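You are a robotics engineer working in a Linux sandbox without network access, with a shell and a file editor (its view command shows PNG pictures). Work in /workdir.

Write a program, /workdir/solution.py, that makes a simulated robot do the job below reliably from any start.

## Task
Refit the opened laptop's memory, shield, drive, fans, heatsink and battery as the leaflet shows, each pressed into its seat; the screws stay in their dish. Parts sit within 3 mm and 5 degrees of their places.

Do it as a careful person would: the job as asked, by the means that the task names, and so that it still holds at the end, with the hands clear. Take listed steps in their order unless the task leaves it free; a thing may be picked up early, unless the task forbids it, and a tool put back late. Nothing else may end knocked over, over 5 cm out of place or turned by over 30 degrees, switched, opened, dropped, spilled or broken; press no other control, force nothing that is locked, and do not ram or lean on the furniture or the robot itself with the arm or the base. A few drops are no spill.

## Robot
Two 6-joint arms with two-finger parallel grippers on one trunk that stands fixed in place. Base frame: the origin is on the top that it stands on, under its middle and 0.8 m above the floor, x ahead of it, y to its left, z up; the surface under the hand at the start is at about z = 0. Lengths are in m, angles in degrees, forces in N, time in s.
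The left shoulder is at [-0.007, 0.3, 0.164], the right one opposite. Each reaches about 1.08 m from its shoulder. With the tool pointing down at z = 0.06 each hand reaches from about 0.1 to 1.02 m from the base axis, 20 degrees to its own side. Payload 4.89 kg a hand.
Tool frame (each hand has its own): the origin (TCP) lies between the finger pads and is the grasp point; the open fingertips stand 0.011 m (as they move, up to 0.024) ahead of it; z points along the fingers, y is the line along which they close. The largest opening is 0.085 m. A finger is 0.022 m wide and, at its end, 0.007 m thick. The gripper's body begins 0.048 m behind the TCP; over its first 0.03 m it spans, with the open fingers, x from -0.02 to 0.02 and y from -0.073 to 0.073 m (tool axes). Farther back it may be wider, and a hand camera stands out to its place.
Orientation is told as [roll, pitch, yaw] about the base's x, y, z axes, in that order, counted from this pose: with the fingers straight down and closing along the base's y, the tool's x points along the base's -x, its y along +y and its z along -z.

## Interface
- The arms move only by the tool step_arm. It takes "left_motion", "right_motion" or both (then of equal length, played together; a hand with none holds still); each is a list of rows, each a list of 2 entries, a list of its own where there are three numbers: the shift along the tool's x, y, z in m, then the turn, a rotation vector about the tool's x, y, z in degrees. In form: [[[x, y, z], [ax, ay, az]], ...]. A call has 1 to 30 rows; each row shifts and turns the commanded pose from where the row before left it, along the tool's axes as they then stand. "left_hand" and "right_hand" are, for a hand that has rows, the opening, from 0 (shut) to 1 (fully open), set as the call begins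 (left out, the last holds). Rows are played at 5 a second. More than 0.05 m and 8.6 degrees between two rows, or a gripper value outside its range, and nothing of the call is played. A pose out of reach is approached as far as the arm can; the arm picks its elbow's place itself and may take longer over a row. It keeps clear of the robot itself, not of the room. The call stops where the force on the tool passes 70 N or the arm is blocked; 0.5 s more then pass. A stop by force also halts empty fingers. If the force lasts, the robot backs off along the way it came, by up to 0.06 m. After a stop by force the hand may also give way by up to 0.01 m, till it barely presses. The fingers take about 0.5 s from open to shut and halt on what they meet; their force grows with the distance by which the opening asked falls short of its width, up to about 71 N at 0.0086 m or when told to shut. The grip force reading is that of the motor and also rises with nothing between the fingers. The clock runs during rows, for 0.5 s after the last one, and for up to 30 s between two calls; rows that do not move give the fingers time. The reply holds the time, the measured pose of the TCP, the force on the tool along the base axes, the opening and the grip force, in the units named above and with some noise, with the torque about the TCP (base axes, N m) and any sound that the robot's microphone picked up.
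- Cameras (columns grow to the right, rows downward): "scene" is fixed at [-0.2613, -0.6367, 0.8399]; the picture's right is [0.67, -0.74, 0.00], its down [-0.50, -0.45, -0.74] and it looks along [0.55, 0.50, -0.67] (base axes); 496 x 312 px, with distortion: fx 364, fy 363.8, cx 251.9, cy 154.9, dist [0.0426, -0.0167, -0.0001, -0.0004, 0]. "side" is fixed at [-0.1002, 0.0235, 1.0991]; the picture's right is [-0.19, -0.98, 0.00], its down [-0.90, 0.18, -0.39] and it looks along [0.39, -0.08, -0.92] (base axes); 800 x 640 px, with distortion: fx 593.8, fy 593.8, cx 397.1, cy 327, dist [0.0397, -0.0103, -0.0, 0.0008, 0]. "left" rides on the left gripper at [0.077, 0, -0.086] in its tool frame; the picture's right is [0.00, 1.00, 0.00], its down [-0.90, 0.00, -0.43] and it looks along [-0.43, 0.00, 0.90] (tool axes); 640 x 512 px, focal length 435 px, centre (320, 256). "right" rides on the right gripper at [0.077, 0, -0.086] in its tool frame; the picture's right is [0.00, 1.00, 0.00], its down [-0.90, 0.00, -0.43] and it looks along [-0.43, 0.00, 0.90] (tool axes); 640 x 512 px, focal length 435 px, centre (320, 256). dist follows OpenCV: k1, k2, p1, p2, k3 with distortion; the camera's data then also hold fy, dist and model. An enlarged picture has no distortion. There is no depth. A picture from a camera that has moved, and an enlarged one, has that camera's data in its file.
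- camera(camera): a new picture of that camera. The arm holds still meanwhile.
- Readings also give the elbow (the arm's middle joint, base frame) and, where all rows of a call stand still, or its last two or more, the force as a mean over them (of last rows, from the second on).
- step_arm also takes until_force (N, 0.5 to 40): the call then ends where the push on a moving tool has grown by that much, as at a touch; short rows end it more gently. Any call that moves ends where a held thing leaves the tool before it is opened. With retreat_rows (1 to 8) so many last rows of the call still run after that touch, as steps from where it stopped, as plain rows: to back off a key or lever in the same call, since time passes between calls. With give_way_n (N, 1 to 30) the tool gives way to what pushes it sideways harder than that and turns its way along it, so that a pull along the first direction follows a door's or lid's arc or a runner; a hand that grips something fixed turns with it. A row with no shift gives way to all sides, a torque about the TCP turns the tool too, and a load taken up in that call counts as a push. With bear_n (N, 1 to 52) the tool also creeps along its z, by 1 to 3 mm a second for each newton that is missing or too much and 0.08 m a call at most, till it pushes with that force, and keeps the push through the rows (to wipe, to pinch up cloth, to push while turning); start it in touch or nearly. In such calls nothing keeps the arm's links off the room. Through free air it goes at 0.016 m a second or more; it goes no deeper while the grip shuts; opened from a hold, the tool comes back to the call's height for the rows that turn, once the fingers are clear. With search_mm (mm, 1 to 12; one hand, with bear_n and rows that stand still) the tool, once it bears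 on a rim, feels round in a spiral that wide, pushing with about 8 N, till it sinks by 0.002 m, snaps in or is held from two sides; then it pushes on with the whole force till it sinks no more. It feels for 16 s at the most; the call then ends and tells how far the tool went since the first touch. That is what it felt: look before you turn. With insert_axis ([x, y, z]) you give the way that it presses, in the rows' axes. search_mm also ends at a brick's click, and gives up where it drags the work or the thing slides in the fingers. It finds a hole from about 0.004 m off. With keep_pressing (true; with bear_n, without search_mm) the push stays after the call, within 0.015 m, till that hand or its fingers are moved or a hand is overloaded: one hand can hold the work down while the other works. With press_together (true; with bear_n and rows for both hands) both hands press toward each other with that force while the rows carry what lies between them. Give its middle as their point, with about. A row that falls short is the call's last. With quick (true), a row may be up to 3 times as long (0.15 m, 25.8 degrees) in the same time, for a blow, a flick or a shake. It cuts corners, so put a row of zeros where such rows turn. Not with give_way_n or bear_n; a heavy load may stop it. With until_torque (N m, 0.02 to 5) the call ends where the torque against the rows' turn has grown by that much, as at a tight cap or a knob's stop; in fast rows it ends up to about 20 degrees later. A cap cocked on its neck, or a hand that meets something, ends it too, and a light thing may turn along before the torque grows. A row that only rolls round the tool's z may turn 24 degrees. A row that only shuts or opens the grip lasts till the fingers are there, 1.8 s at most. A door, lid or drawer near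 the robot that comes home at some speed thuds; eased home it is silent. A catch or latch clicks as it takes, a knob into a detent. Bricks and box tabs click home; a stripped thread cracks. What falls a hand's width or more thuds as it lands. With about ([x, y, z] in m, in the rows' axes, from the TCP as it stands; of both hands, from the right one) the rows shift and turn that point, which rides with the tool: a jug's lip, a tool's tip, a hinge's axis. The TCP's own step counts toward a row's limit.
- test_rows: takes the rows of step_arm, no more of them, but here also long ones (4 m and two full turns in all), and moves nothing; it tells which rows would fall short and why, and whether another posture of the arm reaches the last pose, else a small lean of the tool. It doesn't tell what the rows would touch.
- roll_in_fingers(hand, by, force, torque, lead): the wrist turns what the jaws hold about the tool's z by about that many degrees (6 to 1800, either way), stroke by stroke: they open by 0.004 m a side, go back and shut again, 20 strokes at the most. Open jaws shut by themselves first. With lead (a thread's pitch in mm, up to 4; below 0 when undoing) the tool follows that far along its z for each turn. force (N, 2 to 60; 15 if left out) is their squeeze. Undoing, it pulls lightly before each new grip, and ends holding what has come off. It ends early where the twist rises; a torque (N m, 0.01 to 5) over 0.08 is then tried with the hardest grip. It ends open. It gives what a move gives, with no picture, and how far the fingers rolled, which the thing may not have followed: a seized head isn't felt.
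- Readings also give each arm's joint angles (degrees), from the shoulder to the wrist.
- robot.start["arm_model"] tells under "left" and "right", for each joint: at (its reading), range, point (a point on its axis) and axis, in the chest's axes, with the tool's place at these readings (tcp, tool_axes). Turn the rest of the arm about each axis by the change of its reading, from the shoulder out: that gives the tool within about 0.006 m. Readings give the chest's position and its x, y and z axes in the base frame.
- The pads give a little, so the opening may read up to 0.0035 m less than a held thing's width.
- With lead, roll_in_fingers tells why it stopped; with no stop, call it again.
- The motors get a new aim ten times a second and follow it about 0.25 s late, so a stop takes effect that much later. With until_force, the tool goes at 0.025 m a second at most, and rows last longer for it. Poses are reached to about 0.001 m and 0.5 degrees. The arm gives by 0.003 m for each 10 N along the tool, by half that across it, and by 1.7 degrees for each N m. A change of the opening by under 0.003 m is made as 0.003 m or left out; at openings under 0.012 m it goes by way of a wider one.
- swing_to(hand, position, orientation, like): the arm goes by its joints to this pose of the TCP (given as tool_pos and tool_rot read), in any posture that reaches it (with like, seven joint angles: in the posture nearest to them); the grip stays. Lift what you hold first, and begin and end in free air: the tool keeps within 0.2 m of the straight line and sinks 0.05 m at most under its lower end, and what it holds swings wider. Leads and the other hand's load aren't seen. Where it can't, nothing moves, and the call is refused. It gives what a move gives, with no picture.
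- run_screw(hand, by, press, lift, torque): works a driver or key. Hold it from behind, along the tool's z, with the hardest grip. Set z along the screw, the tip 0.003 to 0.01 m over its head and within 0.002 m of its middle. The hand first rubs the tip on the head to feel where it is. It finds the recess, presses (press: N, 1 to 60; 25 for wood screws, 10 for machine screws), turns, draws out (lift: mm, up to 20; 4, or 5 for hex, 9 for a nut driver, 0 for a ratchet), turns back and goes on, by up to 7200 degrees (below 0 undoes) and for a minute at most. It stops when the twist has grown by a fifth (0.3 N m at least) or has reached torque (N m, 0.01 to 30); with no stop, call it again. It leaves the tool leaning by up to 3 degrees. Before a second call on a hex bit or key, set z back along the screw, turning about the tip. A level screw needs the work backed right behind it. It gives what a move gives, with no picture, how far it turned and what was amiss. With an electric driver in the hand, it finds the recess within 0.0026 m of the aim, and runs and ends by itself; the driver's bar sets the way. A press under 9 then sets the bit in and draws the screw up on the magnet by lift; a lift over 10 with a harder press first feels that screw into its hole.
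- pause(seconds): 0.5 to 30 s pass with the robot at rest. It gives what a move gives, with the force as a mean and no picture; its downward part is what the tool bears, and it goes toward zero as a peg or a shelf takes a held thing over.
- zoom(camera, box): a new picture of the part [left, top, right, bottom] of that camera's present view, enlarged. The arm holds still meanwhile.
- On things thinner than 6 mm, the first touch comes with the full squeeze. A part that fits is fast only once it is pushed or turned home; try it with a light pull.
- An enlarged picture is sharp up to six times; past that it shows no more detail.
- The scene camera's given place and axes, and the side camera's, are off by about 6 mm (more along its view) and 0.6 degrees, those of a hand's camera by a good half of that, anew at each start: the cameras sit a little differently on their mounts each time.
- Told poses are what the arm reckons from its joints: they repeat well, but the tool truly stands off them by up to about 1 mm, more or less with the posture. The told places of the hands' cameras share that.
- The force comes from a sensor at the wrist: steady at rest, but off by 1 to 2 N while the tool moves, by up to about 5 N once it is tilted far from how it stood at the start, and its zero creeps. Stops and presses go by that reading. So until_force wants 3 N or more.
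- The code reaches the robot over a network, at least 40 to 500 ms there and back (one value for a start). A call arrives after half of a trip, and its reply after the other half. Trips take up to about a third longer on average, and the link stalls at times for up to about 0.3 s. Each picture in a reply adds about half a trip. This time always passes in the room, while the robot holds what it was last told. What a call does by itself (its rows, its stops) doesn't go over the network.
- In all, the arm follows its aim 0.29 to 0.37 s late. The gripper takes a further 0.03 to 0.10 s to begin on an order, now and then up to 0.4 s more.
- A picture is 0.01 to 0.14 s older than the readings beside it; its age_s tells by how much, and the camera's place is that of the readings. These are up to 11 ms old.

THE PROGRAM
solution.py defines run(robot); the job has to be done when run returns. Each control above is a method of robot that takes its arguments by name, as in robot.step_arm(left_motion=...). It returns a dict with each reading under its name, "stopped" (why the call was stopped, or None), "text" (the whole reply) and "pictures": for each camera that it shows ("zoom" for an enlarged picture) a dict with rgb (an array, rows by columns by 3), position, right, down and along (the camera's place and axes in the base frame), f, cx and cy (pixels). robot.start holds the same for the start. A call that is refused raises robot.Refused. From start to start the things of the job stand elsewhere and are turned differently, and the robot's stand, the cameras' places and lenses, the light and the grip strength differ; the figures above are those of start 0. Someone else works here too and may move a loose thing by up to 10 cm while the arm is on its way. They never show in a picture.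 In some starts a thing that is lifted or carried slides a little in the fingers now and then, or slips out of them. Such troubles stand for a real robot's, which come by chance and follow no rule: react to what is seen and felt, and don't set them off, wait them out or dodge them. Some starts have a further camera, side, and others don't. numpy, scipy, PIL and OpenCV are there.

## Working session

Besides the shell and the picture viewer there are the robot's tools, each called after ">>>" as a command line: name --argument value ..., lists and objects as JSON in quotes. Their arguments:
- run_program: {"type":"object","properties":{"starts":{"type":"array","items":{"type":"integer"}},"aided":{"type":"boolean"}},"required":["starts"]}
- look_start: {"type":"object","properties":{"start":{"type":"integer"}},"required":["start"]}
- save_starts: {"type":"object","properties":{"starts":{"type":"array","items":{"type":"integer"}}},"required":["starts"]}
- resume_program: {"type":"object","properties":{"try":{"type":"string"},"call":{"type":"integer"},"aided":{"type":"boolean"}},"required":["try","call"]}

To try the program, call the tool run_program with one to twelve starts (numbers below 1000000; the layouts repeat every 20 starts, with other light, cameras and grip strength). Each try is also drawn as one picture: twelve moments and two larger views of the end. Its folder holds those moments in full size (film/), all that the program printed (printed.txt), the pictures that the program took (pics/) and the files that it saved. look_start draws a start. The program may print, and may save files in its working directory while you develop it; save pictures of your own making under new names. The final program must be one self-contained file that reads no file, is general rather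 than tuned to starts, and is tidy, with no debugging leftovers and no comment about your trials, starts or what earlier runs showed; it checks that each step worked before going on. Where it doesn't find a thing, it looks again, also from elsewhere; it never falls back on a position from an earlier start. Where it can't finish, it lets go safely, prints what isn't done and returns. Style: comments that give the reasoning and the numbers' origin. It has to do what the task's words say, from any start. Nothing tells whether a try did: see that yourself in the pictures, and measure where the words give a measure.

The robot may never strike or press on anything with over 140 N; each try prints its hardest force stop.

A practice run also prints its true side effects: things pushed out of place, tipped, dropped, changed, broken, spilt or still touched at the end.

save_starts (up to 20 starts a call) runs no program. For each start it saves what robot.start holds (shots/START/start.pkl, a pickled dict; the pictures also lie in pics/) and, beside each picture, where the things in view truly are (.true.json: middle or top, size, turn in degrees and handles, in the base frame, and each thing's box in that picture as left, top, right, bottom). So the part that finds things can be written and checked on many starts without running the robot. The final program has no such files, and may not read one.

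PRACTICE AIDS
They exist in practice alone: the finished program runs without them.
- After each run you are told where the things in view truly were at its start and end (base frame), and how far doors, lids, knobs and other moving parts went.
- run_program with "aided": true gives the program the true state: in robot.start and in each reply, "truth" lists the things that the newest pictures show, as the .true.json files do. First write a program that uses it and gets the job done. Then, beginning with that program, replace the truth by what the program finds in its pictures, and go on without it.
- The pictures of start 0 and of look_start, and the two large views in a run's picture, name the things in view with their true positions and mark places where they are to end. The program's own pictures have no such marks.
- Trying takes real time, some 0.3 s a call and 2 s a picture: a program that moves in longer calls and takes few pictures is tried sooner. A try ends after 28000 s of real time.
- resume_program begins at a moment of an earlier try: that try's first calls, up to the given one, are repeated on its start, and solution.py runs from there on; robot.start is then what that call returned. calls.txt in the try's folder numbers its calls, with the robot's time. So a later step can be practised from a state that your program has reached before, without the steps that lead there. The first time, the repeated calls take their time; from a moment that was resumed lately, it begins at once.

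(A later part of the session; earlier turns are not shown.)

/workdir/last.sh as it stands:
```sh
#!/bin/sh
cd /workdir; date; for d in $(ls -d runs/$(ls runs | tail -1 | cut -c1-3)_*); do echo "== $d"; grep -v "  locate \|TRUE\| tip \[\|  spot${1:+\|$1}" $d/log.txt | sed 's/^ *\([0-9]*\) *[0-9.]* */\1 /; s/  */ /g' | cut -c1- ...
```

>>> run_program --starts '[0,1,3,7,9,12,14,18]' --aided true

```text
start 0: the program ran to its end; ended at 1717 s after 700 calls; force stops 0; side effects: none; picture: runs/094_start0/film.png
truly, at the start (base frame, m): memory module middle [0.235, 0.12, 0.016], turned -90.0 degrees; memory shield middle [0.17, 0.12, 0.013], turned -90.0 degrees; teal ssd middle [0.203, 0.025, 0.016], turned 0.0 degrees; brown cooling fan middle [0.191, 0.317, 0.018], turned -90.0 degrees; black cooling fan middle [0.195, 0.227, 0.018], turned -90.0 degrees; heatsink middle [0.342, 0.181, 0.016], turned -90.0 degrees; laptop battery middle [0.474, -0.43, 0.005], turned -90.0 degrees; bit magnetiser middle [0.435, -0.021, 0.01], turned -90.0 degrees; laptop leaflet middle [0.584, -0.058, 0.133], turned -90.0 degrees; laptop parts rest middle [0.265, 0.175, 0.008], turned -90.0 degrees; red screwdriver middle [0.33, -0.062, 0.007], turned 98.0 degrees; drive tester middle [0.59, -0.66, 0.012], turned -90.0 degrees; test button middle [0.584, -0.693, 0.026], slid to -0.0 (shut 0.0, open 0.002); red antenna lead middle [0.362, -0.503, 0.045], turned to 150.0 degrees (shut 0.0, open 150.0); drive tester plug middle [0.728, -0.8, 0.15], turned -90.0 degrees; right fan wheel middle [0.203, 0.22, 0.018], turned to -0.0 degrees (shut 0.0, open 360.0)
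truly, at the end (base frame, m): memory module middle [0.235, 0.12, 0.016], turned -90.0 degrees; memory shield middle [0.17, 0.12, 0.013], turned -90.0 degrees; teal ssd middle [0.203, 0.025, 0.016], turned 0.0 degrees; brown cooling fan middle [0.271, -0.183, 0.011], turned -89.0 degrees; black cooling fan middle [0.273, -0.408, 0.011], turned -91.0 degrees; heatsink middle [0.261, -0.3, 0.015], turned -90.0 degrees; laptop battery middle [0.474, -0.43, 0.005], turned -90.0 degrees; opened laptop middle [0.298, -0.3, 0.012], turned -90.0 degrees; laptop lid middle [0.299, -0.3, 0.003], turned to -0.0 degrees (shut 0.0, open 135.0); touchpad connector latch middle [0.314, -0.276, 0.012], turned to -0.0 degrees (shut 0.0, open 90.0); keyboard connector latch middle [0.314, -0.314, 0.012], turned to -0.0 degrees (shut 0.0, open 90.0); backlight connector latch middle [0.315, -0.339, 0.012], turned to -0.0 degrees (shut 0.0, open 90.0); touchpad ribbon cable middle [0.337, -0.277, 0.009], turned to -0.0 degrees (shut 0.0, open 50.0); keyboard ribbon cable middle [0.338, -0.314, 0.009], turned to 0.0 degrees (shut 0.0, open 50.0); sensor connector latch middle [0.315, -0.35, 0.012], turned to -0.0 degrees (shut 0.0, open 90.0); backlight ribbon cable middle [0.326, -0.339, 0.01], turned to -0.0 degrees (shut 0.0, open 50.0)
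truly, parts that move: test button slides from 0 (shut) to 2 (open) mm: -0 at the start, -0 to -0 on the way, -0 at the end; red antenna lead turns from 0 (shut) to 150 (open) degrees: 150 at the start, 150 to 150 on the way, 150 at the end; right fan wheel turns from 0 (shut) to 360 (open) degrees: -0 at the start, -0.2 to 0.3 on the way, 0.2 at the end; left fan wheel turns from 0 (shut) to 360 (open) degrees: 0 at the start, -0.3 to 0 on the way, -0.3 at the end; usb board ribbon cable turns from 0 (shut) to 50 (open) degrees: -0 at the start, -0 to -0 on the way, -0 at the end; white antenna lead turns from 0 (shut) to 150 (open) degrees: 0 at the start, 0 to 0 on the way, 0 at the end; keyboard connector latch turns from 0 (shut) to 90 (open) degrees: -0 at the start, -0 to -0 on the way, -0 at the end; keyboard ribbon cable turns from 0 (shut) to 50 (open) degrees: -0 at the start, -0 to -0 on the way, 0 at the end
real 1855 s; 0 troubles; sspsps 2 seated

start 1: the program ran to its end; ended at 1595 s after 741 calls; force stops 0; side effects: none; picture: runs/094_start1/film.png
truly, at the start (base frame, m): memory module middle [0.235, 0.12, 0.016], turned -90.0 degrees; memory shield middle [0.17, 0.12, 0.013], turned -90.0 degrees; teal ssd middle [0.203, 0.025, 0.016], turned 0.0 degrees; brown cooling fan middle [0.191, 0.317, 0.018], turned -90.0 degrees; black cooling fan middle [0.195, 0.227, 0.018], turned -90.0 degrees; heatsink middle [0.342, 0.181, 0.016], turned -90.0 degrees; laptop battery middle [0.474, -0.43, 0.005], turned -90.0 degrees; laptop leaflet middle [0.581, -0.005, 0.133], turned -91.0 degrees; bit magnetiser middle [0.435, -0.021, 0.01], turned -90.0 degrees; red screwdriver middle [0.33, -0.062, 0.007], turned 98.0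 degrees; laptop parts rest middle [0.265, 0.175, 0.008], turned -90.0 degrees; touchpad ribbon cable middle [0.338, -0.276, 0.009], turned to -0.0 degrees (shut 0.0, open 50.0); touchpad connector latch middle [0.314, -0.276, 0.012], turned to -0.0 degrees (shut 0.0, open 90.0); keyboard ribbon cable middle [0.338, -0.314, 0.009], turned to -0.0 degrees (shut 0.0, open 50.0); keyboard connector latch middle [0.314, -0.314, 0.012], turned to -0.0 degrees (shut 0.0, open 90.0); audio board ribbon cable middle [0.325, -0.217, 0.01], turned to -0.0 degrees (shut 0.0, open 50.0)
truly, at the end (base frame, m): memory module middle [0.235, 0.12, 0.016], turned -90.0 degrees; memory shield middle [0.17, 0.12, 0.013], turned -90.0 degrees; teal ssd middle [0.203, 0.025, 0.016], turned 0.0 degrees; brown cooling fan middle [0.268, -0.183, 0.011], turned -90.0 degrees; black cooling fan middle [0.269, -0.408, 0.011], turned -92.0 degrees; heatsink middle [0.258, -0.3, 0.015], turned -90.0 degrees; laptop battery middle [0.474, -0.43, 0.005], turned -90.0 degrees; opened laptop middle [0.294, -0.301, 0.012], turned -90.0 degrees; laptop lid middle [0.295, -0.301, 0.003], turned to -0.0 degrees (shut 0.0, open 135.0); touchpad connector latch middle [0.31, -0.277, 0.012], turned to -0.0 degrees (shut 0.0, open 90.0); keyboard connector latch middle [0.31, -0.314, 0.012], turned to -0.0 degrees (shut 0.0, open 90.0); backlight connector latch middle [0.31, -0.34, 0.012], turned to -0.0 degrees (shut 0.0, open 90.0); touchpad ribbon cable middle [0.333, -0.277, 0.009], turned to -0.0 degrees (shut 0.0, open 50.0); keyboard ribbon cable middle [0.333, -0.315, 0.009], turned to -0.0 degrees (shut 0.0, open 50.0); sensor connector latch middle [0.31, -0.351, 0.012], turned to -0.0 degrees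 (shut 0.0, open 90.0); backlight ribbon cable middle [0.321, -0.34, 0.01], turned to -0.0 degrees (shut 0.0, open 50.0)
truly, parts that move: touchpad ribbon cable turns from 0 (shut) to 50 (open) degrees: -0 at the start, -0 to -0 on the way, -0 at the end; touchpad connector latch turns from 0 (shut) to 90 (open) degrees: -0 at the start, -0 to -0 on the way, -0 at the end; keyboard ribbon cable turns from 0 (shut) to 50 (open) degrees: -0 at the start, -0 to -0 on the way, -0 at the end; keyboard connector latch turns from 0 (shut) to 90 (open) degrees: -0 at the start, -0 to -0 on the way, -0 at the end; audio board ribbon cable turns from 0 (shut) to 50 (open) degrees: -0 at the start, -0 to -0 on the way, -0 at the end; right fan wheel turns from 0 (shut) to 360 (open) degrees: -0 at the start, -0.2 to 0.4 on the way, 0.2 at the end; backlight connector latch turns from 0 (shut) to 90 (open) degrees: -0 at the start, -0 to -0 on the way, -0 at the end; sensor connector latch turns from 0 (shut) to 90 (open) degrees: -0 at the start, -0 to -0 on the way, -0 at the end
real 1767 s; 0 troubles; ssppsspsps 2 seated

start 3: the program ran to its end; ended at 1500 s after 611 calls; force stops 0; side effects: none; picture: runs/094_start3/film.png
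truly, at the start (base frame, m): memory module middle [0.228, 0.127, 0.016], turned -91.0 degrees; memory shield middle [0.163, 0.129, 0.013], turned -91.0 degrees; teal ssd middle [0.194, 0.033, 0.016], turned -1.0 degrees; brown cooling fan middle [0.189, 0.325, 0.018], turned -91.0 degrees; black cooling fan middle [0.19, 0.235, 0.018], turned -91.0 degrees; heatsink middle [0.337, 0.186, 0.016], turned -91.0 degrees; laptop battery middle [0.474, -0.43, 0.005], turned -90.0 degrees; bit magnetiser middle [0.435, -0.021, 0.01], turned -90.0 degrees; touchpad ribbon cable middle [0.338, -0.276, 0.009], turned to -0.0 degrees (shut 0.0, open 50.0); laptop parts rest middle [0.259, 0.182, 0.008], turned -91.0 degrees; touchpad connector latch middle [0.314, -0.276, 0.012], turned to -0.0 degrees (shut 0.0, open 90.0); keyboard ribbon cable middle [0.338, -0.314, 0.009], turned to -0.0 degrees (shut 0.0, open 50.0); audio board ribbon cable middle [0.325, -0.217, 0.01], turned to -0.0 degrees (shut 0.0, open 50.0); keyboard connector latch middle [0.314, -0.314, 0.012], turned to -0.0 degrees (shut 0.0, open 90.0); audio board connector latch middle [0.314, -0.218, 0.012], turned to -0.0 degrees (shut 0.0, open 90.0); red screwdriver middle [0.33, -0.062, 0.007], turned 98.0 degrees
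truly, at the end (base frame, m): memory module middle [0.228, 0.127, 0.016], turned -91.0 degrees; memory shield middle [0.163, 0.129, 0.013], turned -91.0 degrees; teal ssd middle [0.194, 0.033, 0.016], turned -1.0 degrees; brown cooling fan middle [0.269, -0.182, 0.011], turned -91.0 degrees; black cooling fan middle [0.271, -0.408, 0.011], turned -91.0 degrees; heatsink middle [0.26, -0.3, 0.012], turned -90.0 degrees; laptop battery middle [0.474, -0.43, 0.005], turned -90.0 degrees; left fan wheel middle [0.281, -0.18, 0.011], turned to 0.1 degrees (shut 0.0, open 360.0); audio board connector latch middle [0.311, -0.219, 0.012], turned to -0.0 degrees (shut 0.0, open 90.0); white antenna lead middle [0.27, -0.104, 0.005], turned to 0.0 degrees (shut 0.0, open 150.0); audio board ribbon cable middle [0.323, -0.217, 0.01], turned to 0.0 degrees (shut 0.0, open 50.0); touchpad connector latch middle [0.312, -0.276, 0.012], turned to -0.0 degrees (shut 0.0, open 90.0); opened laptop middle [0.296, -0.3, 0.012], turned -90.0 degrees; touchpad ribbon cable middle [0.335, -0.277, 0.009], turned to 0.0 degrees (shut 0.0, open 50.0); laptop lid middle [0.297, -0.3, 0.003], turned to -0.0 degrees (shut 0.0, open 135.0); keyboard connector latch middle [0.312, -0.314, 0.012], turned to -0.0 degrees (shut 0.0, open 90.0)
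truly, parts that move: touchpad ribbon cable turns from 0 (shut) to 50 (open) degrees: -0 at the start, -0 to -0 on the way, 0 at the end; touchpad connector latch turns from 0 (shut) to 90 (open) degrees: -0 at the start, -0 to -0 on the way, -0 at the end; keyboard ribbon cable turns from 0 (shut) to 50 (open) degrees: -0 at the start, -0 to -0 on the way, 0 at the end; audio board ribbon cable turns from 0 (shut) to 50 (open) degrees: -0 at the start, -0 to -0 on the way, 0 at the end; keyboard connector latch turns from 0 (shut) to 90 (open) degrees: -0 at the start, -0 to -0 on the way, -0 at the end; audio board connector latch turns from 0 (shut) to 90 (open) degrees: -0 at the start, -0 to -0 on the way, -0 at the end; right fan wheel turns from 0 (shut) to 360 (open) degrees: -0 at the start, -1.2 to -0 on the way, -0.5 at the end; backlight ribbon cable turns from 0 (shut) to 50 (open) degrees: -0 at the start, -0 to -0 on the way, -0 at the end
real 1746 s; 1 troubles; sspspspsppssspsps 2 seated

start 7: the program ran to its end; ended at 1648 s after 739 calls; force stops 0; side effects: none; picture: runs/094_start7/film.png
truly, at the start (base frame, m): memory module middle [0.235, 0.12, 0.016], turned -90.0 degrees; memory shield middle [0.17, 0.12, 0.013], turned -90.0 degrees; teal ssd middle [0.203, 0.025, 0.016], turned 0.0 degrees; brown cooling fan middle [0.191, 0.317, 0.018], turned -90.0 degrees; black cooling fan middle [0.195, 0.227, 0.018], turned -90.0 degrees; heatsink middle [0.342, 0.181, 0.016], turned -90.0 degrees; laptop battery middle [0.474, -0.43, 0.005], turned -90.0 degrees; laptop leaflet middle [0.585, -0.047, 0.133], turned -89.0 degrees; bit magnetiser middle [0.435, -0.021, 0.01], turned -90.0 degrees; red screwdriver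 middle [0.33, -0.062, 0.007], turned 98.0 degrees; drive tester middle [0.59, -0.66, 0.012], turned -90.0 degrees; laptop parts rest middle [0.265, 0.175, 0.008], turned -90.0 degrees; white antenna lead middle [0.271, -0.104, 0.005], turned to 0.0 degrees (shut 0.0, open 150.0); test button middle [0.584, -0.693, 0.026], slid to -0.0 (shut 0.0, open 0.002); drive tester plug middle [0.728, -0.8, 0.15], turned -90.0 degrees; right fan wheel middle [0.203, 0.22, 0.018], turned to -0.0 degrees (shut 0.0, open 360.0)
truly, at the end (base frame, m): memory module middle [0.235, 0.12, 0.016], turned -90.0 degrees; memory shield middle [0.17, 0.12, 0.013], turned -90.0 degrees; teal ssd middle [0.203, 0.025, 0.016], turned 0.0 degrees; brown cooling fan middle [0.271, -0.183, 0.011], turned -90.0 degrees; black cooling fan middle [0.273, -0.408, 0.011], turned -91.0 degrees; heatsink middle [0.261, -0.3, 0.015], turned -90.0 degrees; laptop battery middle [0.474, -0.43, 0.005], turned -90.0 degrees; opened laptop middle [0.298, -0.3, 0.012], turned -90.0 degrees; laptop lid middle [0.299, -0.3, 0.003], turned to -0.0 degrees (shut 0.0, open 135.0); touchpad connector latch middle [0.314, -0.276, 0.012], turned to -0.0 degrees (shut 0.0, open 90.0); keyboard connector latch middle [0.314, -0.314, 0.012], turned to -0.0 degrees (shut 0.0, open 90.0); backlight connector latch middle [0.315, -0.339, 0.012], turned to -0.0 degrees (shut 0.0, open 90.0); sensor connector latch middle [0.314, -0.35, 0.012], turned to -0.0 degrees (shut 0.0, open 90.0); touchpad ribbon cable middle [0.337, -0.277, 0.009], turned to -0.0 degrees (shut 0.0, open 50.0); keyboard ribbon cable middle [0.337, -0.314, 0.009], turned to -0.0 degrees (shut 0.0, open 50.0); backlight ribbon cable middle [0.326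, -0.339, 0.01], turned to -0.0 degrees (shut 0.0, open 50.0)
truly, parts that move: white antenna lead turns from 0 (shut) to 150 (open) degrees: 0 at the start, 0 to 0 on the way, 0 at the end; test button slides from 0 (shut) to 2 (open) mm: -0 at the start, -0 to -0 on the way, -0 at the end; right fan wheel turns from 0 (shut) to 360 (open) degrees: -0 at the start, -0.3 to 0.4 on the way, 0.4 at the end; audio board connector latch turns from 0 (shut) to 90 (open) degrees: -0 at the start, -0 to -0 on the way, -0 at the end; left fan wheel turns from 0 (shut) to 360 (open) degrees: 0 at the start, -0.2 to 0.1 on the way, 0.1 at the end; audio board ribbon cable turns from 0 (shut) to 50 (open) degrees: -0 at the start, -0 to -0 on the way, -0 at the end; keyboard connector latch turns from 0 (shut) to 90 (open) degrees: -0 at the start, -0 to -0 on the way, -0 at the end; keyboard ribbon cable turns from 0 (shut) to 50 (open) degrees: -0 at the start, -0 to -0 on the way, -0 at the end
real 1838 s; 1 troubles; sspspspsps 2 seated

start 9: the program ran to its end; ended at 1361 s after 622 calls; force stops 0; side effects: none; picture: runs/094_start9/film.png
truly, at the start (base frame, m): memory module middle [0.235, 0.12, 0.016], turned -90.0 degrees; memory shield middle [0.17, 0.12, 0.013], turned -90.0 degrees; teal ssd middle [0.203, 0.025, 0.016], turned 0.0 degrees; brown cooling fan middle [0.191, 0.317, 0.018], turned -90.0 degrees; black cooling fan middle [0.195, 0.227, 0.018], turned -90.0 degrees; heatsink middle [0.342, 0.181, 0.016], turned -90.0 degrees; laptop battery middle [0.474, -0.43, 0.005], turned -90.0 degrees; bit magnetiser middle [0.435, -0.021, 0.01], turned -90.0 degrees; laptop leaflet middle [0.581, -0.048, 0.133], turned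 -92.0 degrees; red screwdriver middle [0.33, -0.062, 0.007], turned 98.0 degrees; touchpad ribbon cable middle [0.338, -0.276, 0.009], turned to -0.0 degrees (shut 0.0, open 50.0); touchpad connector latch middle [0.314, -0.276, 0.012], turned to -0.0 degrees (shut 0.0, open 90.0); audio board ribbon cable middle [0.325, -0.217, 0.01], turned to -0.0 degrees (shut 0.0, open 50.0); audio board connector latch middle [0.314, -0.218, 0.012], turned to -0.0 degrees (shut 0.0, open 90.0); keyboard ribbon cable middle [0.338, -0.314, 0.009], turned to -0.0 degrees (shut 0.0, open 50.0); keyboard connector latch middle [0.314, -0.314, 0.012], turned to -0.0 degrees (shut 0.0, open 90.0)
truly, at the end (base frame, m): memory module middle [0.235, 0.12, 0.016], turned -90.0 degrees; memory shield middle [0.17, 0.12, 0.013], turned -90.0 degrees; teal ssd middle [0.203, 0.025, 0.016], turned 0.0 degrees; brown cooling fan middle [0.268, -0.178, 0.011], turned -91.0 degrees; black cooling fan middle [0.266, -0.403, 0.011], turned -93.0 degrees; heatsink middle [0.256, -0.296, 0.015], turned -91.0 degrees; laptop battery middle [0.474, -0.43, 0.005], turned -90.0 degrees; opened laptop middle [0.292, -0.296, 0.012], turned -91.0 degrees; laptop lid middle [0.293, -0.296, 0.003], turned to -0.0 degrees (shut 0.0, open 135.0); keyboard connector latch middle [0.308, -0.31, 0.012], turned to -0.0 degrees (shut 0.0, open 90.0); touchpad connector latch middle [0.309, -0.273, 0.012], turned to -0.0 degrees (shut 0.0, open 90.0); backlight connector latch middle [0.308, -0.336, 0.012], turned to -0.0 degrees (shut 0.0, open 90.0); sensor connector latch middle [0.308, -0.347, 0.012], turned to -0.0 degrees (shut 0.0, open 90.0); touchpad ribbon cable middle [0.332, -0.274, 0.009], turned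 to 0.0 degrees (shut 0.0, open 50.0); keyboard ribbon cable middle [0.331, -0.311, 0.009], turned to -0.0 degrees (shut 0.0, open 50.0); backlight ribbon cable middle [0.319, -0.336, 0.01], turned to -0.0 degrees (shut 0.0, open 50.0)
truly, parts that move: touchpad ribbon cable turns from 0 (shut) to 50 (open) degrees: -0 at the start, -0 to -0 on the way, 0 at the end; touchpad connector latch turns from 0 (shut) to 90 (open) degrees: -0 at the start, -0 to -0 on the way, -0 at the end; audio board ribbon cable turns from 0 (shut) to 50 (open) degrees: -0 at the start, -0 to -0 on the way, -0 at the end; audio board connector latch turns from 0 (shut) to 90 (open) degrees: -0 at the start, -0 to -0 on the way, -0 at the end; keyboard ribbon cable turns from 0 (shut) to 50 (open) degrees: -0 at the start, -0 to -0 on the way, -0 at the end; keyboard connector latch turns from 0 (shut) to 90 (open) degrees: -0 at the start, -0 to -0 on the way, -0 at the end; backlight connector latch turns from 0 (shut) to 90 (open) degrees: -0 at the start, -0 to -0 on the way, -0 at the end; backlight ribbon cable turns from 0 (shut) to 50 (open) degrees: -0 at the start, -0 to -0 on the way, -0 at the end
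real 1572 s; 0 troubles; ssppspssps 2 seated

start 12: the program ran to its end; ended at 953 s after 481 calls; force stops 0; side effects: none; picture: runs/094_start12/film.png
truly, at the start (base frame, m): memory module middle [0.281, 0.48, 0.016], turned -89.0 degrees; memory shield middle [0.216, 0.479, 0.013], turned -89.0 degrees; teal ssd middle [0.251, 0.385, 0.016], turned 1.0 degrees; brown cooling fan middle [0.233, 0.677, 0.018], turned -89.0 degrees; black cooling fan middle [0.239, 0.586, 0.018], turned -89.0 degrees; heatsink middle [0.387, 0.543, 0.016], turned -89.0 degrees; laptop battery middle [0.524, -0.08, 0.005], turned -90.0 degrees; keyboard connector latch middle [0.365, 0.036, 0.012], turned to -0.0 degrees (shut 0.0, open 90.0); touchpad connector latch middle [0.364, 0.074, 0.012], turned to -0.0 degrees (shut 0.0, open 90.0); keyboard ribbon cable middle [0.388, 0.036, 0.009], turned to -0.0 degrees (shut 0.0, open 50.0); touchpad ribbon cable middle [0.388, 0.073, 0.009], turned to -0.0 degrees (shut 0.0, open 50.0); backlight ribbon cable middle [0.376, 0.011, 0.01], turned to -0.0 degrees (shut 0.0, open 50.0); sensor ribbon cable middle [0.377, 0.0, 0.01], turned to -0.0 degrees (shut 0.0, open 50.0); opened laptop middle [0.348, 0.05, 0.012], turned -90.0 degrees; usb board connector latch middle [0.364, -0.029, 0.012], turned to -0.0 degrees (shut 0.0, open 90.0); laptop lid middle [0.349, 0.05, 0.003], turned to -0.0 degrees (shut 0.0, open 135.0)
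truly, at the end (base frame, m): memory module middle [0.281, 0.48, 0.016], turned -89.0 degrees; memory shield middle [0.216, 0.479, 0.013], turned -89.0 degrees; teal ssd middle [0.251, 0.385, 0.016], turned 1.0 degrees; brown cooling fan middle [0.321, 0.168, 0.011], turned -91.0 degrees; black cooling fan middle [0.324, -0.058, 0.011], turned -90.0 degrees; heatsink middle [0.312, 0.05, 0.012], turned -90.0 degrees; laptop battery middle [0.524, -0.08, 0.005], turned -90.0 degrees; right fan wheel middle [0.332, -0.064, 0.011], turned to -0.6 degrees (shut 0.0, open 360.0); usb board connector latch middle [0.364, -0.029, 0.012], turned to -0.0 degrees (shut 0.0, open 90.0); usb board ribbon cable middle [0.381, -0.03, 0.009], turned to -0.0 degrees (shut 0.0, open 50.0); sensor connector latch middle [0.365, 0.0, 0.012], turned to -0.0 degrees (shut 0.0, open 90.0); backlight connector latch middle [0.365, 0.011, 0.012], turned to -0.0 degrees (shut 0.0, open 90.0); sensor ribbon cable middle [0.377, 0.0, 0.01], turned to -0.0 degrees (shut 0.0, open 50.0); backlight ribbon cable middle [0.376, 0.011, 0.01], turned to -0.0 degrees (shut 0.0, open 50.0); keyboard connector latch middle [0.365, 0.036, 0.012], turned to -0.0 degrees (shut 0.0, open 90.0); opened laptop middle [0.348, 0.05, 0.012], turned -90.0 degrees
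truly, parts that move: keyboard connector latch turns from 0 (shut) to 90 (open) degrees: -0 at the start, -0 to -0 on the way, -0 at the end; touchpad connector latch turns from 0 (shut) to 90 (open) degrees: -0 at the start, -0 to -0 on the way, -0 at the end; keyboard ribbon cable turns from 0 (shut) to 50 (open) degrees: -0 at the start, -0 to -0 on the way, -0 at the end; touchpad ribbon cable turns from 0 (shut) to 50 (open) degrees: -0 at the start, -0 to -0 on the way, -0 at the end; backlight ribbon cable turns from 0 (shut) to 50 (open) degrees: -0 at the start, -0 to -0 on the way, -0 at the end; sensor ribbon cable turns from 0 (shut) to 50 (open) degrees: -0 at the start, -0 to -0 on the way, -0 at the end; usb board connector latch turns from 0 (shut) to 90 (open) degrees: -0 at the start, -0 to -0 on the way, -0 at the end; laptop lid turns from 0 (shut) to 135 (open) degrees: -0 at the start, -0 to -0 on the way, -0 at the end
real 1328 s; 1 troubles; sspspspsspspspsp 2 seated

start 14: the program ran to its end; ended at 734 s after 375 calls; force stops 0; side effects: none; picture: runs/094_start14/film.png
truly, at the start (base frame, m): memory module middle [0.282, 0.471, 0.016], turned -89.0 degrees; memory shield middle [0.217, 0.47, 0.013], turned -89.0 degrees; teal ssd middle [0.252, 0.376, 0.016], turned 1.0 degrees; brown cooling fan middle [0.235, 0.668, 0.018], turned -89.0 degrees; black cooling fan middle [0.24, 0.577, 0.018], turned -89.0 degrees; heatsink middle [0.388, 0.534, 0.016], turned -89.0 degrees; laptop battery middle [0.524, -0.08, 0.005], turned -90.0 degrees; touchpad connector latch middle [0.364, 0.074, 0.012], turned to -0.0 degrees (shut 0.0, open 90.0); keyboard connector latch middle [0.364, 0.036, 0.012], turned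 to -0.0 degrees (shut 0.0, open 90.0); touchpad ribbon cable middle [0.388, 0.074, 0.009], turned to -0.0 degrees (shut 0.0, open 50.0); keyboard ribbon cable middle [0.388, 0.036, 0.009], turned to -0.0 degrees (shut 0.0, open 50.0); backlight connector latch middle [0.365, 0.011, 0.012], turned to -0.0 degrees (shut 0.0, open 90.0); backlight ribbon cable middle [0.376, 0.011, 0.01], turned to -0.0 degrees (shut 0.0, open 50.0); sensor connector latch middle [0.365, 0.0, 0.012], turned to -0.0 degrees (shut 0.0, open 90.0); opened laptop middle [0.348, 0.05, 0.012], turned -90.0 degrees; sensor ribbon cable middle [0.377, 0.0, 0.01], turned to -0.0 degrees (shut 0.0, open 50.0)
truly, at the end (base frame, m): memory module middle [0.282, 0.471, 0.016], turned -89.0 degrees; memory shield middle [0.217, 0.47, 0.013], turned -89.0 degrees; teal ssd middle [0.252, 0.376, 0.016], turned 1.0 degrees; brown cooling fan middle [0.32, 0.168, 0.011], turned -90.0 degrees; black cooling fan middle [0.322, -0.057, 0.011], turned -91.0 degrees; heatsink middle [0.31, 0.05, 0.012], turned -90.0 degrees; laptop battery middle [0.524, -0.08, 0.005], turned -90.0 degrees; opened laptop middle [0.346, 0.05, 0.012], turned -90.0 degrees; laptop lid middle [0.347, 0.05, 0.003], turned to -0.0 degrees (shut 0.0, open 135.0); keyboard connector latch middle [0.362, 0.036, 0.012], turned to -0.0 degrees (shut 0.0, open 90.0); touchpad connector latch middle [0.362, 0.074, 0.012], turned to -0.0 degrees (shut 0.0, open 90.0); backlight connector latch middle [0.363, 0.011, 0.012], turned to -0.0 degrees (shut 0.0, open 90.0); touchpad ribbon cable middle [0.386, 0.073, 0.009], turned to 0.0 degrees (shut 0.0, open 50.0); sensor connector latch middle [0.363, 0.0, 0.012], turned to -0.0 degrees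 (shut 0.0, open 90.0); keyboard ribbon cable middle [0.386, 0.036, 0.009], turned to 0.0 degrees (shut 0.0, open 50.0); backlight ribbon cable middle [0.374, 0.011, 0.01], turned to -0.0 degrees (shut 0.0, open 50.0)
truly, parts that move: touchpad connector latch turns from 0 (shut) to 90 (open) degrees: -0 at the start, -0 to -0 on the way, -0 at the end; keyboard connector latch turns from 0 (shut) to 90 (open) degrees: -0 at the start, -0 to -0 on the way, -0 at the end; touchpad ribbon cable turns from 0 (shut) to 50 (open) degrees: -0 at the start, -0 to -0 on the way, 0 at the end; keyboard ribbon cable turns from 0 (shut) to 50 (open) degrees: -0 at the start, -0 to -0 on the way, 0 at the end; backlight connector latch turns from 0 (shut) to 90 (open) degrees: -0 at the start, -0 to -0 on the way, -0 at the end; backlight ribbon cable turns from 0 (shut) to 50 (open) degrees: -0 at the start, -0 to -0 on the way, -0 at the end; sensor connector latch turns from 0 (shut) to 90 (open) degrees: -0 at the start, -0 to -0 on the way, -0 at the end; sensor ribbon cable turns from 0 (shut) to 50 (open) degrees: -0 at the start, -0 to -0 on the way, -0 at the end
real 1027 s; 1 troubles; ssppsss 2 seated

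start 18: the program ran to its end; ended at 1053 s after 512 calls; force stops 0; side effects: none; picture: runs/094_start18/film.png
truly, at the start (base frame, m): memory module middle [0.227, 0.735, 0.016], turned -92.0 degrees; memory shield middle [0.162, 0.738, 0.013], turned -92.0 degrees; teal ssd middle [0.191, 0.642, 0.016], turned -2.0 degrees; brown cooling fan middle [0.19, 0.934, 0.018], turned -92.0 degrees; black cooling fan middle [0.191, 0.843, 0.018], turned -92.0 degrees; heatsink middle [0.336, 0.792, 0.016], turned -92.0 degrees; laptop battery middle [0.474, 0.17, 0.005], turned -90.0 degrees; red antenna lead middle [0.363, 0.097, 0.045], turned to 150.0 degrees (shut 0.0, open 150.0); tweezers leg middle [0.313, 0.057, 0.004], turned to -0.0 degrees (shut 0.0, open 3.0); steel tweezers middle [0.323, 0.063, 0.005], turned -90.0 degrees; nylon spudger middle [0.38, -0.035, 0.003], turned 87.0 degrees; left fan wheel middle [0.202, 0.936, 0.018], turned to 0.0 degrees (shut 0.0, open 360.0); laptop parts rest middle [0.259, 0.789, 0.008], turned -92.0 degrees; right fan wheel middle [0.198, 0.836, 0.018], turned to -0.0 degrees (shut 0.0, open 360.0); usb board ribbon cable middle [0.331, 0.22, 0.009], turned to -0.0 degrees (shut 0.0, open 50.0); usb board connector latch middle [0.314, 0.221, 0.012], turned to -0.0 degrees (shut 0.0, open 90.0)
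truly, at the end (base frame, m): memory module middle [0.227, 0.735, 0.016], turned -92.0 degrees; memory shield middle [0.162, 0.738, 0.013], turned -92.0 degrees; teal ssd middle [0.191, 0.642, 0.016], turned -2.0 degrees; brown cooling fan middle [0.271, 0.417, 0.011], turned -90.0 degrees; black cooling fan middle [0.272, 0.192, 0.011], turned -92.0 degrees; heatsink middle [0.261, 0.3, 0.013], turned -90.0 degrees; laptop battery middle [0.474, 0.17, 0.005], turned -90.0 degrees; opened laptop middle [0.297, 0.3, 0.012], turned -90.0 degrees; laptop lid middle [0.298, 0.3, 0.003], turned to -0.0 degrees (shut 0.0, open 135.0); touchpad connector latch middle [0.313, 0.323, 0.012], turned to -0.0 degrees (shut 0.0, open 90.0); keyboard connector latch middle [0.313, 0.286, 0.012], turned to -0.0 degrees (shut 0.0, open 90.0); backlight connector latch middle [0.314, 0.26, 0.012], turned to -0.0 degrees (shut 0.0, open 90.0); touchpad ribbon cable middle [0.337, 0.323, 0.009], turned to 0.0 degrees (shut 0.0, open 50.0); sensor connector latch middle [0.314, 0.25, 0.012], turned to -0.0 degrees (shut 0.0, open 90.0); keyboard ribbon cable middle [0.337, 0.286, 0.009], turned to -0.0 degrees (shut 0.0, open 50.0); backlight ribbon cable middle [0.325, 0.26, 0.01], turned to -0.0 degrees (shut 0.0, open 50.0)
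truly, parts that move: red antenna lead turns from 0 (shut) to 150 (open) degrees: 150 at the start, 150 to 150 on the way, 150 at the end; tweezers leg turns from 0 (shut) to 3 (open) degrees: -0 at the start, -0 to -0 on the way, -0 at the end; left fan wheel turns from 0 (shut) to 360 (open) degrees: 0 at the start, -0.3 to 0 on the way, -0.1 at the end; right fan wheel turns from 0 (shut) to 360 (open) degrees: -0 at the start, -0.2 to 0.9 on the way, 0.9 at the end; usb board ribbon cable turns from 0 (shut) to 50 (open) degrees: -0 at the start, -0 to -0 on the way, -0 at the end; usb board connector latch turns from 0 (shut) to 90 (open) degrees: -0 at the start, -0 to -0 on the way, -0 at the end; test button slides from 0 (shut) to 2 (open) mm: -0 at the start, -0 to -0 on the way, -0 at the end; spray pump head slides from 0 (shut) to 6 (open) mm: -0 at the start, -0 to -0 on the way, -0 at the end
real 1349 s; 0 troubles; sspspsps 2 seated
```

```bash
cd /workdir; for s in 0 1 3 7 9 12 14 18; do echo "== $s"; grep "CYCLE\|!!!!\|FAST" runs/094_start$s/log.txt | sed 's/^ *\([0-9]*\) *[0-9.]* */\1 /; s/CYCLE //; s/loose/L/; s/F[-0-9]*>([-0-9 ]*)//g; s/  */ /g' | cut -c1-330; done
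```

```text
== 0
231 full [y-0.53 Lx1.2 z3.2 Rx-1.0 z0.4 p-0.3] L t2.9 d(-1.3 3) [y-0.57 Lx1.1 z3.1 Rx-0.9 z0.5 p-0.3] L t3.1 d(-0.7 3) [y-0.54 Lx1.1 z3.0 Rx-0.9 z0.6 p-0.2] L t3.2 d(-1.2 3) [y-0.57 Lx1.1 z3.1 Rx-0.9 z0.4 p-0.1] L 1
331 low ps [y0.21 Lx-0.0 z0.8 Rx-0.8 z4.9 p0.1] R t5.9 d(0.1 -3) [y0.18 Lx-0.8 z3.2 Rx-0.7 z4.9 p-0.2] R t5.9 d(-0.0 -3) [y0.17 Lx-0.9 z3.3 Rx-0.7 z5.1 p-0.4] R t6.2 d(-0.0 -3) [y0.08 Lx-0.1 z0.9 Rx-0.8 z5.1 p-0.1] L 1
430 low [y0.24 Lx-0.6 z3.2 Rx-1.3 z4.8 p-0.9] R t6.1 d(0.6 -3) [y0.29 Lx-0.5 z3.1 Rx-1.3 z4.8 p-0.9] R t5.9 d(0.6 -3) [y0.15 Lx0.4 z1.1 Rx-1.5 z4.7 p-0.8] R t6.0 d(1.3 -3) [y0.19 Lx-0.5 z3.2 Rx-1.3 z4.8 p-1.1] L 1
541 low [y0.49 Lx-0.2 z0.9 Rx0.0 z5.1 p0.1] R t6.0 d(-1.2 -3) [y0.45 Lx-0.9 z2.9 Rx0.2 z5.0 p-0.2] R t6.0 d(-1.4 -3) [y0.37 Lx-0.1 z1.1 Rx0.0 z5.0 p-0.1] R t6.3 d(-1.2 -3) [y0.39 Lx-0.8 z2.9 Rx0.1 z5.0 p-0.3] L 1
648 low p [y0.96 Lx-0.6 z0.8 Rx-0.8 z5.1 p-0.1] R t6.1 d(0.1 -3) [y0.94 Lx-0.5 z0.8 Rx-0.9 z5.1 p0.0] R t6.2 d(0.2 -3) [y0.88 Lx-0.4 z0.9 Rx-0.9 z5.0 p0.0] R t6.2 d(0.2 -3) [y0.92 Lx-0.6 z0.6 Rx-0.8 z5.3 p-0.1] L 2
700 FAST False s
== 1
233 full [y-0.14 Lx1.7 z4.6 Rx-1.0 z0.3 p-0.5] L t4.2 d(-1.8 3) [y-0.12 Lx1.6 z4.5 Rx-1.1 z0.5 p-0.4] L t3.8 d(-1.7 3) [y-0.09 Lx1.7 z4.4 Rx-1.2 z0.5 p-0.5] L t3.9 d(-1.8 -3) [y-0.20 Lx1.4 z4.7 Rx-1.1 z0.6 p-0.6] L 1
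341 low pps [y-0.29 Lx-0.6 z2.9 Rx-0.0 z10.8 p-0.7] R t12.6 d(-0.7 3) [y-0.37 Lx-0.3 z3.0 Rx-0.0 z10.6 p-0.7] R t12.3 d(-0.7 3) [y-0.33 Lx-0.5 z2.5 Rx0.1 z10.8 p-0.8] R t12.1 d(-1.3 3) [y-0.46 Lx-0.6 z3.3 Rx0.1 z10.5 p-0.9] L 2
364 fans sp
474 low [y0.25 Lx-0.2 z2.5 Rx0.2 z5.3 p0.1] R t6.6 d(-1.4 -3) [y0.18 Lx-0.2 z2.8 Rx0.2 z5.0 p0.1] R t6.5 d(-1.4 -3) [y0.17 Lx-0.1 z2.3 Rx0.3 z5.1 p-0.1] R t6.6 d(-1.5 -3) [y0.14 Lx-0.3 z2.5 Rx0.2 z5.2 p0.0] L 2
484 fans s
597 low [y0.54 Lx-0.5 z1.6 Rx-1.7 z5.2 p-0.5] R t5.8 d(1.5 -3) [y0.12 Lx-0.4 z2.9 Rx-0.7 z4.7 p-0.7] R t6.2 d(0.0 -3) [y0.14 Lx-0.5 z3.0 Rx-0.8 z4.9 p-0.7] R t6.0 d(0.1 -3) [y0.10 Lx-0.1 z2.3 Rx-0.8 z4.8 p-0.8] L 1
697 low p [y0.31 Lx0.7 z1.0 Rx-0.3 z5.1 p0.3] R t6.9 d(-0.4 -3) [y0.29 Lx0.6 z1.2 Rx-0.3 z5.2 p0.2] R t6.7 d(-0.4 -3) [y0.31 Lx0.7 z1.2 Rx-0.4 z5.2 p0.3] R t6.7 d(-0.3 -3) [y0.27 Lx0.7 z1.1 Rx-0.3 z5.2 p0.3] L 2
741 FAST False s
== 3
162 !!!! the heatsink is not between the fingers
272 full ps [y0.48 Lx-0.0 z1.6 Rx0.9 z4.8 p1.1] R t5.3 d(-2.1 -3) [y0.12 Lx0.5 z0.9 Rx0.5 z4.7 p0.8] R t5.8 d(-1.7 -3) [y-0.05 Lx0.3 z1.6 Rx0.0 z0.5 p0.1] L 1
374 low p [y0.80 Lx-0.6 z1.0 Rx-1.0 z5.3 p-0.1] R t6.3 d(0.3 -3) [y0.76 Lx-0.6 z1.0 Rx-1.0 z5.2 p0.1] R t6.4 d(0.3 -3) [y0.77 Lx-0.6 z0.7 Rx-0.9 z5.5 p0.2] R t6.0 d(0.2 -3) [y0.54 Lx-0.6 z1.0 Rx-0.9 z5.3 p-0.0] L 2
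383 fans s
408 low p [y-0.19 Lx-0.1 z1.5 Rx-0.3 z0.6 p-0.0] L 2
421 fans s
530 low pp [y0.82 Lx0.2 z1.3 Rx-0.5 z5.0 p-0.1] R t6.5 d(-0.2 -3) [y0.38 Lx0.1 z1.4 Rx-0.4 z5.3 p-0.6] R t6.2 d(-0.3 -3) [y0.29 Lx0.1 z1.4 Rx-0.5 z5.1 p-0.7] R t6.1 d(-0.2 -3) [y0.19 Lx0.0 z1.3 Rx-0.5 z5.2 p-0.6] L 3
611 FAST True ssspsps
== 7
96 !!!! black fan: the black fan is not between the fingers
236 full [y-0.52 Lx0.7 z3.8 Rx-0.9 z0.8 p-0.5] L t2.8 d(-0.3 3) [y-0.58 Lx0.8 z3.7 Rx-0.8 z0.5 p-0.3] L t2.8 d(-0.4 3) [y-0.58 Lx1.0 z3.6 Rx-0.9 z0.6 p-0.3] L t2.7 d(-0.6 3) [y-0.58 Lx0.9 z3.7 Rx-0.8 z0.4 p-0.2] L 1
342 low ps [y0.72 Lx-0.5 z1.4 Rx-1.6 z4.9 p0.2] R t7.0 d(1.4 -3) [y0.71 Lx-0.5 z1.2 Rx-1.5 z5.1 p0.1] R t6.7 d(1.3 -3) [y0.64 Lx-0.6 z1.3 Rx-1.5 z5.2 p-0.2] R t6.4 d(1.3 -3) [y0.68 Lx-0.5 z1.2 Rx-1.5 z5.2 p-0.1] L 1
447 low p [y1.11 Lx-0.4 z1.2 Rx-0.6 z5.0 p-0.2] R t6.9 d(-0.1 -3) [y1.12 Lx-0.6 z1.1 Rx-0.5 z5.3 p-0.2] R t6.4 d(-0.2 -3) [y1.08 Lx-0.6 z1.4 Rx-0.5 z5.0 p-0.0] R t6.9 d(-0.2 -3) [y1.05 Lx-0.4 z1.1 Rx-0.6 z5.2 p-0.1] L 2
457 fans s
566 low p [y0.51 Lx0.5 z1.1 Rx-0.1 z5.4 p-0.2] R t6.5 d(-0.6 -3) [y0.49 Lx0.6 z1.2 Rx-0.0 z5.2 p-0.0] R t6.5 d(-0.7 -3) [y0.52 Lx0.4 z1.3 Rx0.1 z5.2 p-0.2] R t6.4 d(-1.3 -3) [y0.46 Lx0.5 z1.2 Rx0.0 z5.2 p-0.0] L 2
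577 fans s
692 low p [y0.38 Lx-0.2 z1.2 Rx-0.4 z5.1 p0.1] R t6.7 d(-0.3 -3) [y0.34 Lx-0.9 z3.2 Rx-0.3 z5.1 p-0.1] R t6.8 d(-0.4 -3) [y0.42 Lx-0.9 z2.7 Rx-0.2 z5.0 p-0.0] R t6.7 d(-0.5 -3) [y0.33 Lx-0.9 z3.0 Rx-0.2 z4.8 p-0.1] L 2
739 FAST False s
== 9
255 full [y0.02 Lx1.1 z4.7 Rx-1.4 z4.7 p-1.4] R t5.8 d(0.7 -3) [y0.02 Lx1.2 z4.7 Rx-1.4 z4.6 p-1.3] L t5.2 d(-1.3 -3) [y-0.01 Lx1.1 z4.7 Rx-1.3 z4.7 p-1.4] R t6.0 d(0.6 -3) [y0.11 Lx1.5 z4.4 Rx-1.2 z4.6 p-1.1] L 1
318 low [y-0.49 Lx-0.9 z3.2 Rx0.2 z0.8 p-0.1] L t3.0 d(1.8 3) [y-0.57 Lx-0.9 z3.1 Rx0.2 z0.6 p-0.2] L t3.0 d(1.8 3) [y-0.59 Lx-1.0 z3.1 Rx0.1 z0.8 p-0.4] L t2.8 d(1.9 3) [y-0.70 Lx-0.9 z3.1 Rx0.0 z0.5 p-0.0] L 1
339 low pps [y-0.16 Lx-0.2 z1.5 Rx0.5 z0.8 p0.1] L 2
362 fans ps
467 low s [y0.27 Lx0.3 z1.3 Rx-1.0 z5.1 p-0.6] R t6.2 d(0.3 -3) [y0.20 Lx0.3 z1.4 Rx-1.0 z4.9 p-0.5] R t6.1 d(0.3 -3) [y0.26 Lx0.1 z1.2 Rx-1.0 z5.4 p-0.7] R t6.5 d(0.3 -3) [y0.13 Lx-0.1 z1.7 Rx-1.0 z5.1 p-0.9] L 1
573 low p [y0.06 Lx-0.7 z1.3 Rx-0.2 z5.0 p-0.6] R t6.3 d(-0.5 -3) [y-0.10 Lx-0.9 z1.4 Rx-0.2 z5.2 p-0.8] R t6.0 d(-0.5 -3) [y-0.15 Lx-0.8 z1.6 Rx-0.2 z5.0 p-0.7] R t6.2 d(-0.5 3) [y-0.10 Lx-0.8 z1.3 Rx-0.0 z5.1 p-0.8] L 2
622 FAST False s
== 12
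95 !!!! black fan: the black fan does not show in the hand as it was taken
246 full [y-0.83 Lx3.3 z3.9 Rx-2.1 z4.2 p-0.9] R t5.5 d(1.9 3) [y-0.82 Lx3.3 z3.8 Rx-2.1 z4.3 p-0.8] R t5.7 d(1.9 3) [y-0.72 Lx3.2 z3.5 Rx-2.1 z4.3 p-0.5] R t5.4 d(1.9 3) [y-1.01 Lx3.6 z2.8 Rx-2.1 z4.2 p-1.0] L 1
277 low [y-0.17 Lx-0.0 z2.0 Rx-0.0 z-0.1 p0.3] L t0.9 d(0.4 3) [y0.29 Lx0.2 z1.8 Rx-0.1 z-0.2 p0.4] L 1
294 low psps [y-0.09 Lx0.1 z1.8 Rx-0.7 z-0.0 p0.3] L 1
349 low [y0.73 Lx-0.3 z1.3 Rx-0.4 z4.7 p0.3] R t5.9 d(-0.3 -3) [y0.73 Lx-0.2 z1.1 Rx-0.3 z4.5 p0.3] R t5.4 d(-0.4 -3) [y0.60 Lx-0.3 z1.4 Rx-0.2 z4.4 p0.0] R t5.7 d(-0.5 -3) [y0.69 Lx-0.3 z1.2 Rx-0.3 z4.6 p0.3] L 1
368 low p [y0.11 Lx0.5 z1.9 Rx-0.2 z0.0 p0.1] L 2
481 FAST False sspspspsp
== 14
149 !!!! the heatsink is not between the fingers
241 full [y0.52 Lx-4.2 z2.2 Rx0.3 z5.3 p0.1] R t6.0 d(-1.5 -3) [y0.47 Lx-4.3 z2.4 Rx0.3 z5.4 p-0.1] R t6.3 d(-1.5 -3) [y0.52 Lx-4.2 z2.0 Rx0.4 z5.4 p0.3] R t6.1 d(-1.6 -3) [y0.48 Lx-4.3 z2.1 Rx0.3 z5.4 p0.0] L 1
260 low [y-0.04 Lx0.4 z1.4 Rx-0.4 z0.6 p-0.0] L 1
315 low pps [y0.89 Lx-0.2 z1.0 Rx-0.4 z5.0 p0.2] R t5.8 d(-0.3 -3) [y0.91 Lx-0.2 z0.8 Rx-0.4 z5.2 p0.1] R t5.9 d(-0.3 -3) [y0.91 Lx-0.2 z0.8 Rx-0.4 z5.2 p0.1] R t6.0 d(-0.3 -3) [y0.92 Lx-0.5 z0.8 Rx-0.2 z5.1 p-0.0] L 2
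339 fans s
363 low [y-0.27 Lx0.1 z1.2 Rx-0.1 z0.4 p0.3] L 1
375 FAST True s
== 18
237 full [y-0.44 Lx1.3 z3.8 Rx-0.8 z0.4 p-0.1] L t3.9 d(-1.4 3) [y-0.45 Lx1.3 z3.6 Rx-0.7 z0.4 p-0.1] L t3.9 d(-1.4 3) [y-0.47 Lx1.1 z3.6 Rx-0.7 z0.5 p-0.3] L t3.8 d(-1.2 3) [y-0.43 Lx1.5 z3.5 Rx-0.8 z0.3 p0.2] L 1
298 low [y0.31 Lx-0.2 z3.2 Rx-0.8 z4.7 p-0.6] R t6.5 d(0.1 -3) [y0.15 Lx-0.1 z3.5 Rx-1.0 z4.7 p-1.0] R t6.2 d(0.3 -3) [y0.14 Lx-0.2 z3.7 Rx-1.0 z4.6 p-1.1] R t6.4 d(0.3 -3) [y0.12 Lx-0.1 z3.5 Rx-1.0 z4.7 p-1.0] L 1
361 low ps [y0.26 Lx-0.3 z2.9 Rx-0.7 z4.7 p-0.6] R t6.4 d(0.0 -3) [y0.15 Lx-0.3 z3.3 Rx-0.9 z5.0 p-0.9] R t6.5 d(0.2 -3) [y-0.01 Lx-0.2 z3.6 Rx-1.0 z4.5 p-1.3] R t6.1 d(0.3 -3) [y-0.01 Lx-0.3 z3.6 Rx-0.9 z4.5 p-1.1] L 1
418 low p [y0.46 Lx0.6 z0.9 Rx0.1 z5.1 p0.4] R t7.2 d(-1.3 -3) [y0.44 Lx0.7 z0.8 Rx-0.1 z5.3 p0.6] R t6.6 d(-0.6 -3) [y0.26 Lx0.1 z3.0 Rx-0.0 z5.1 p-0.6] R t6.7 d(-0.7 -3) [y0.39 Lx0.8 z0.9 Rx-0.1 z5.2 p0.5] L 2
438 fans s
503 low ps [y0.18 Lx-0.5 z3.1 Rx-0.8 z4.3 p-0.9] R t5.5 d(0.1 -3) [y-0.04 Lx0.4 z1.6 Rx-1.0 z4.2 p-0.9] R t5.9 d(0.3 -3) [y-0.13 Lx0.2 z2.0 Rx-1.1 z4.2 p-0.9] R t5.7 d(0.4 3) [y0.08 Lx0.2 z1.6 Rx-0.9 z4.4 p-0.8] L 1
512 FAST False 
```

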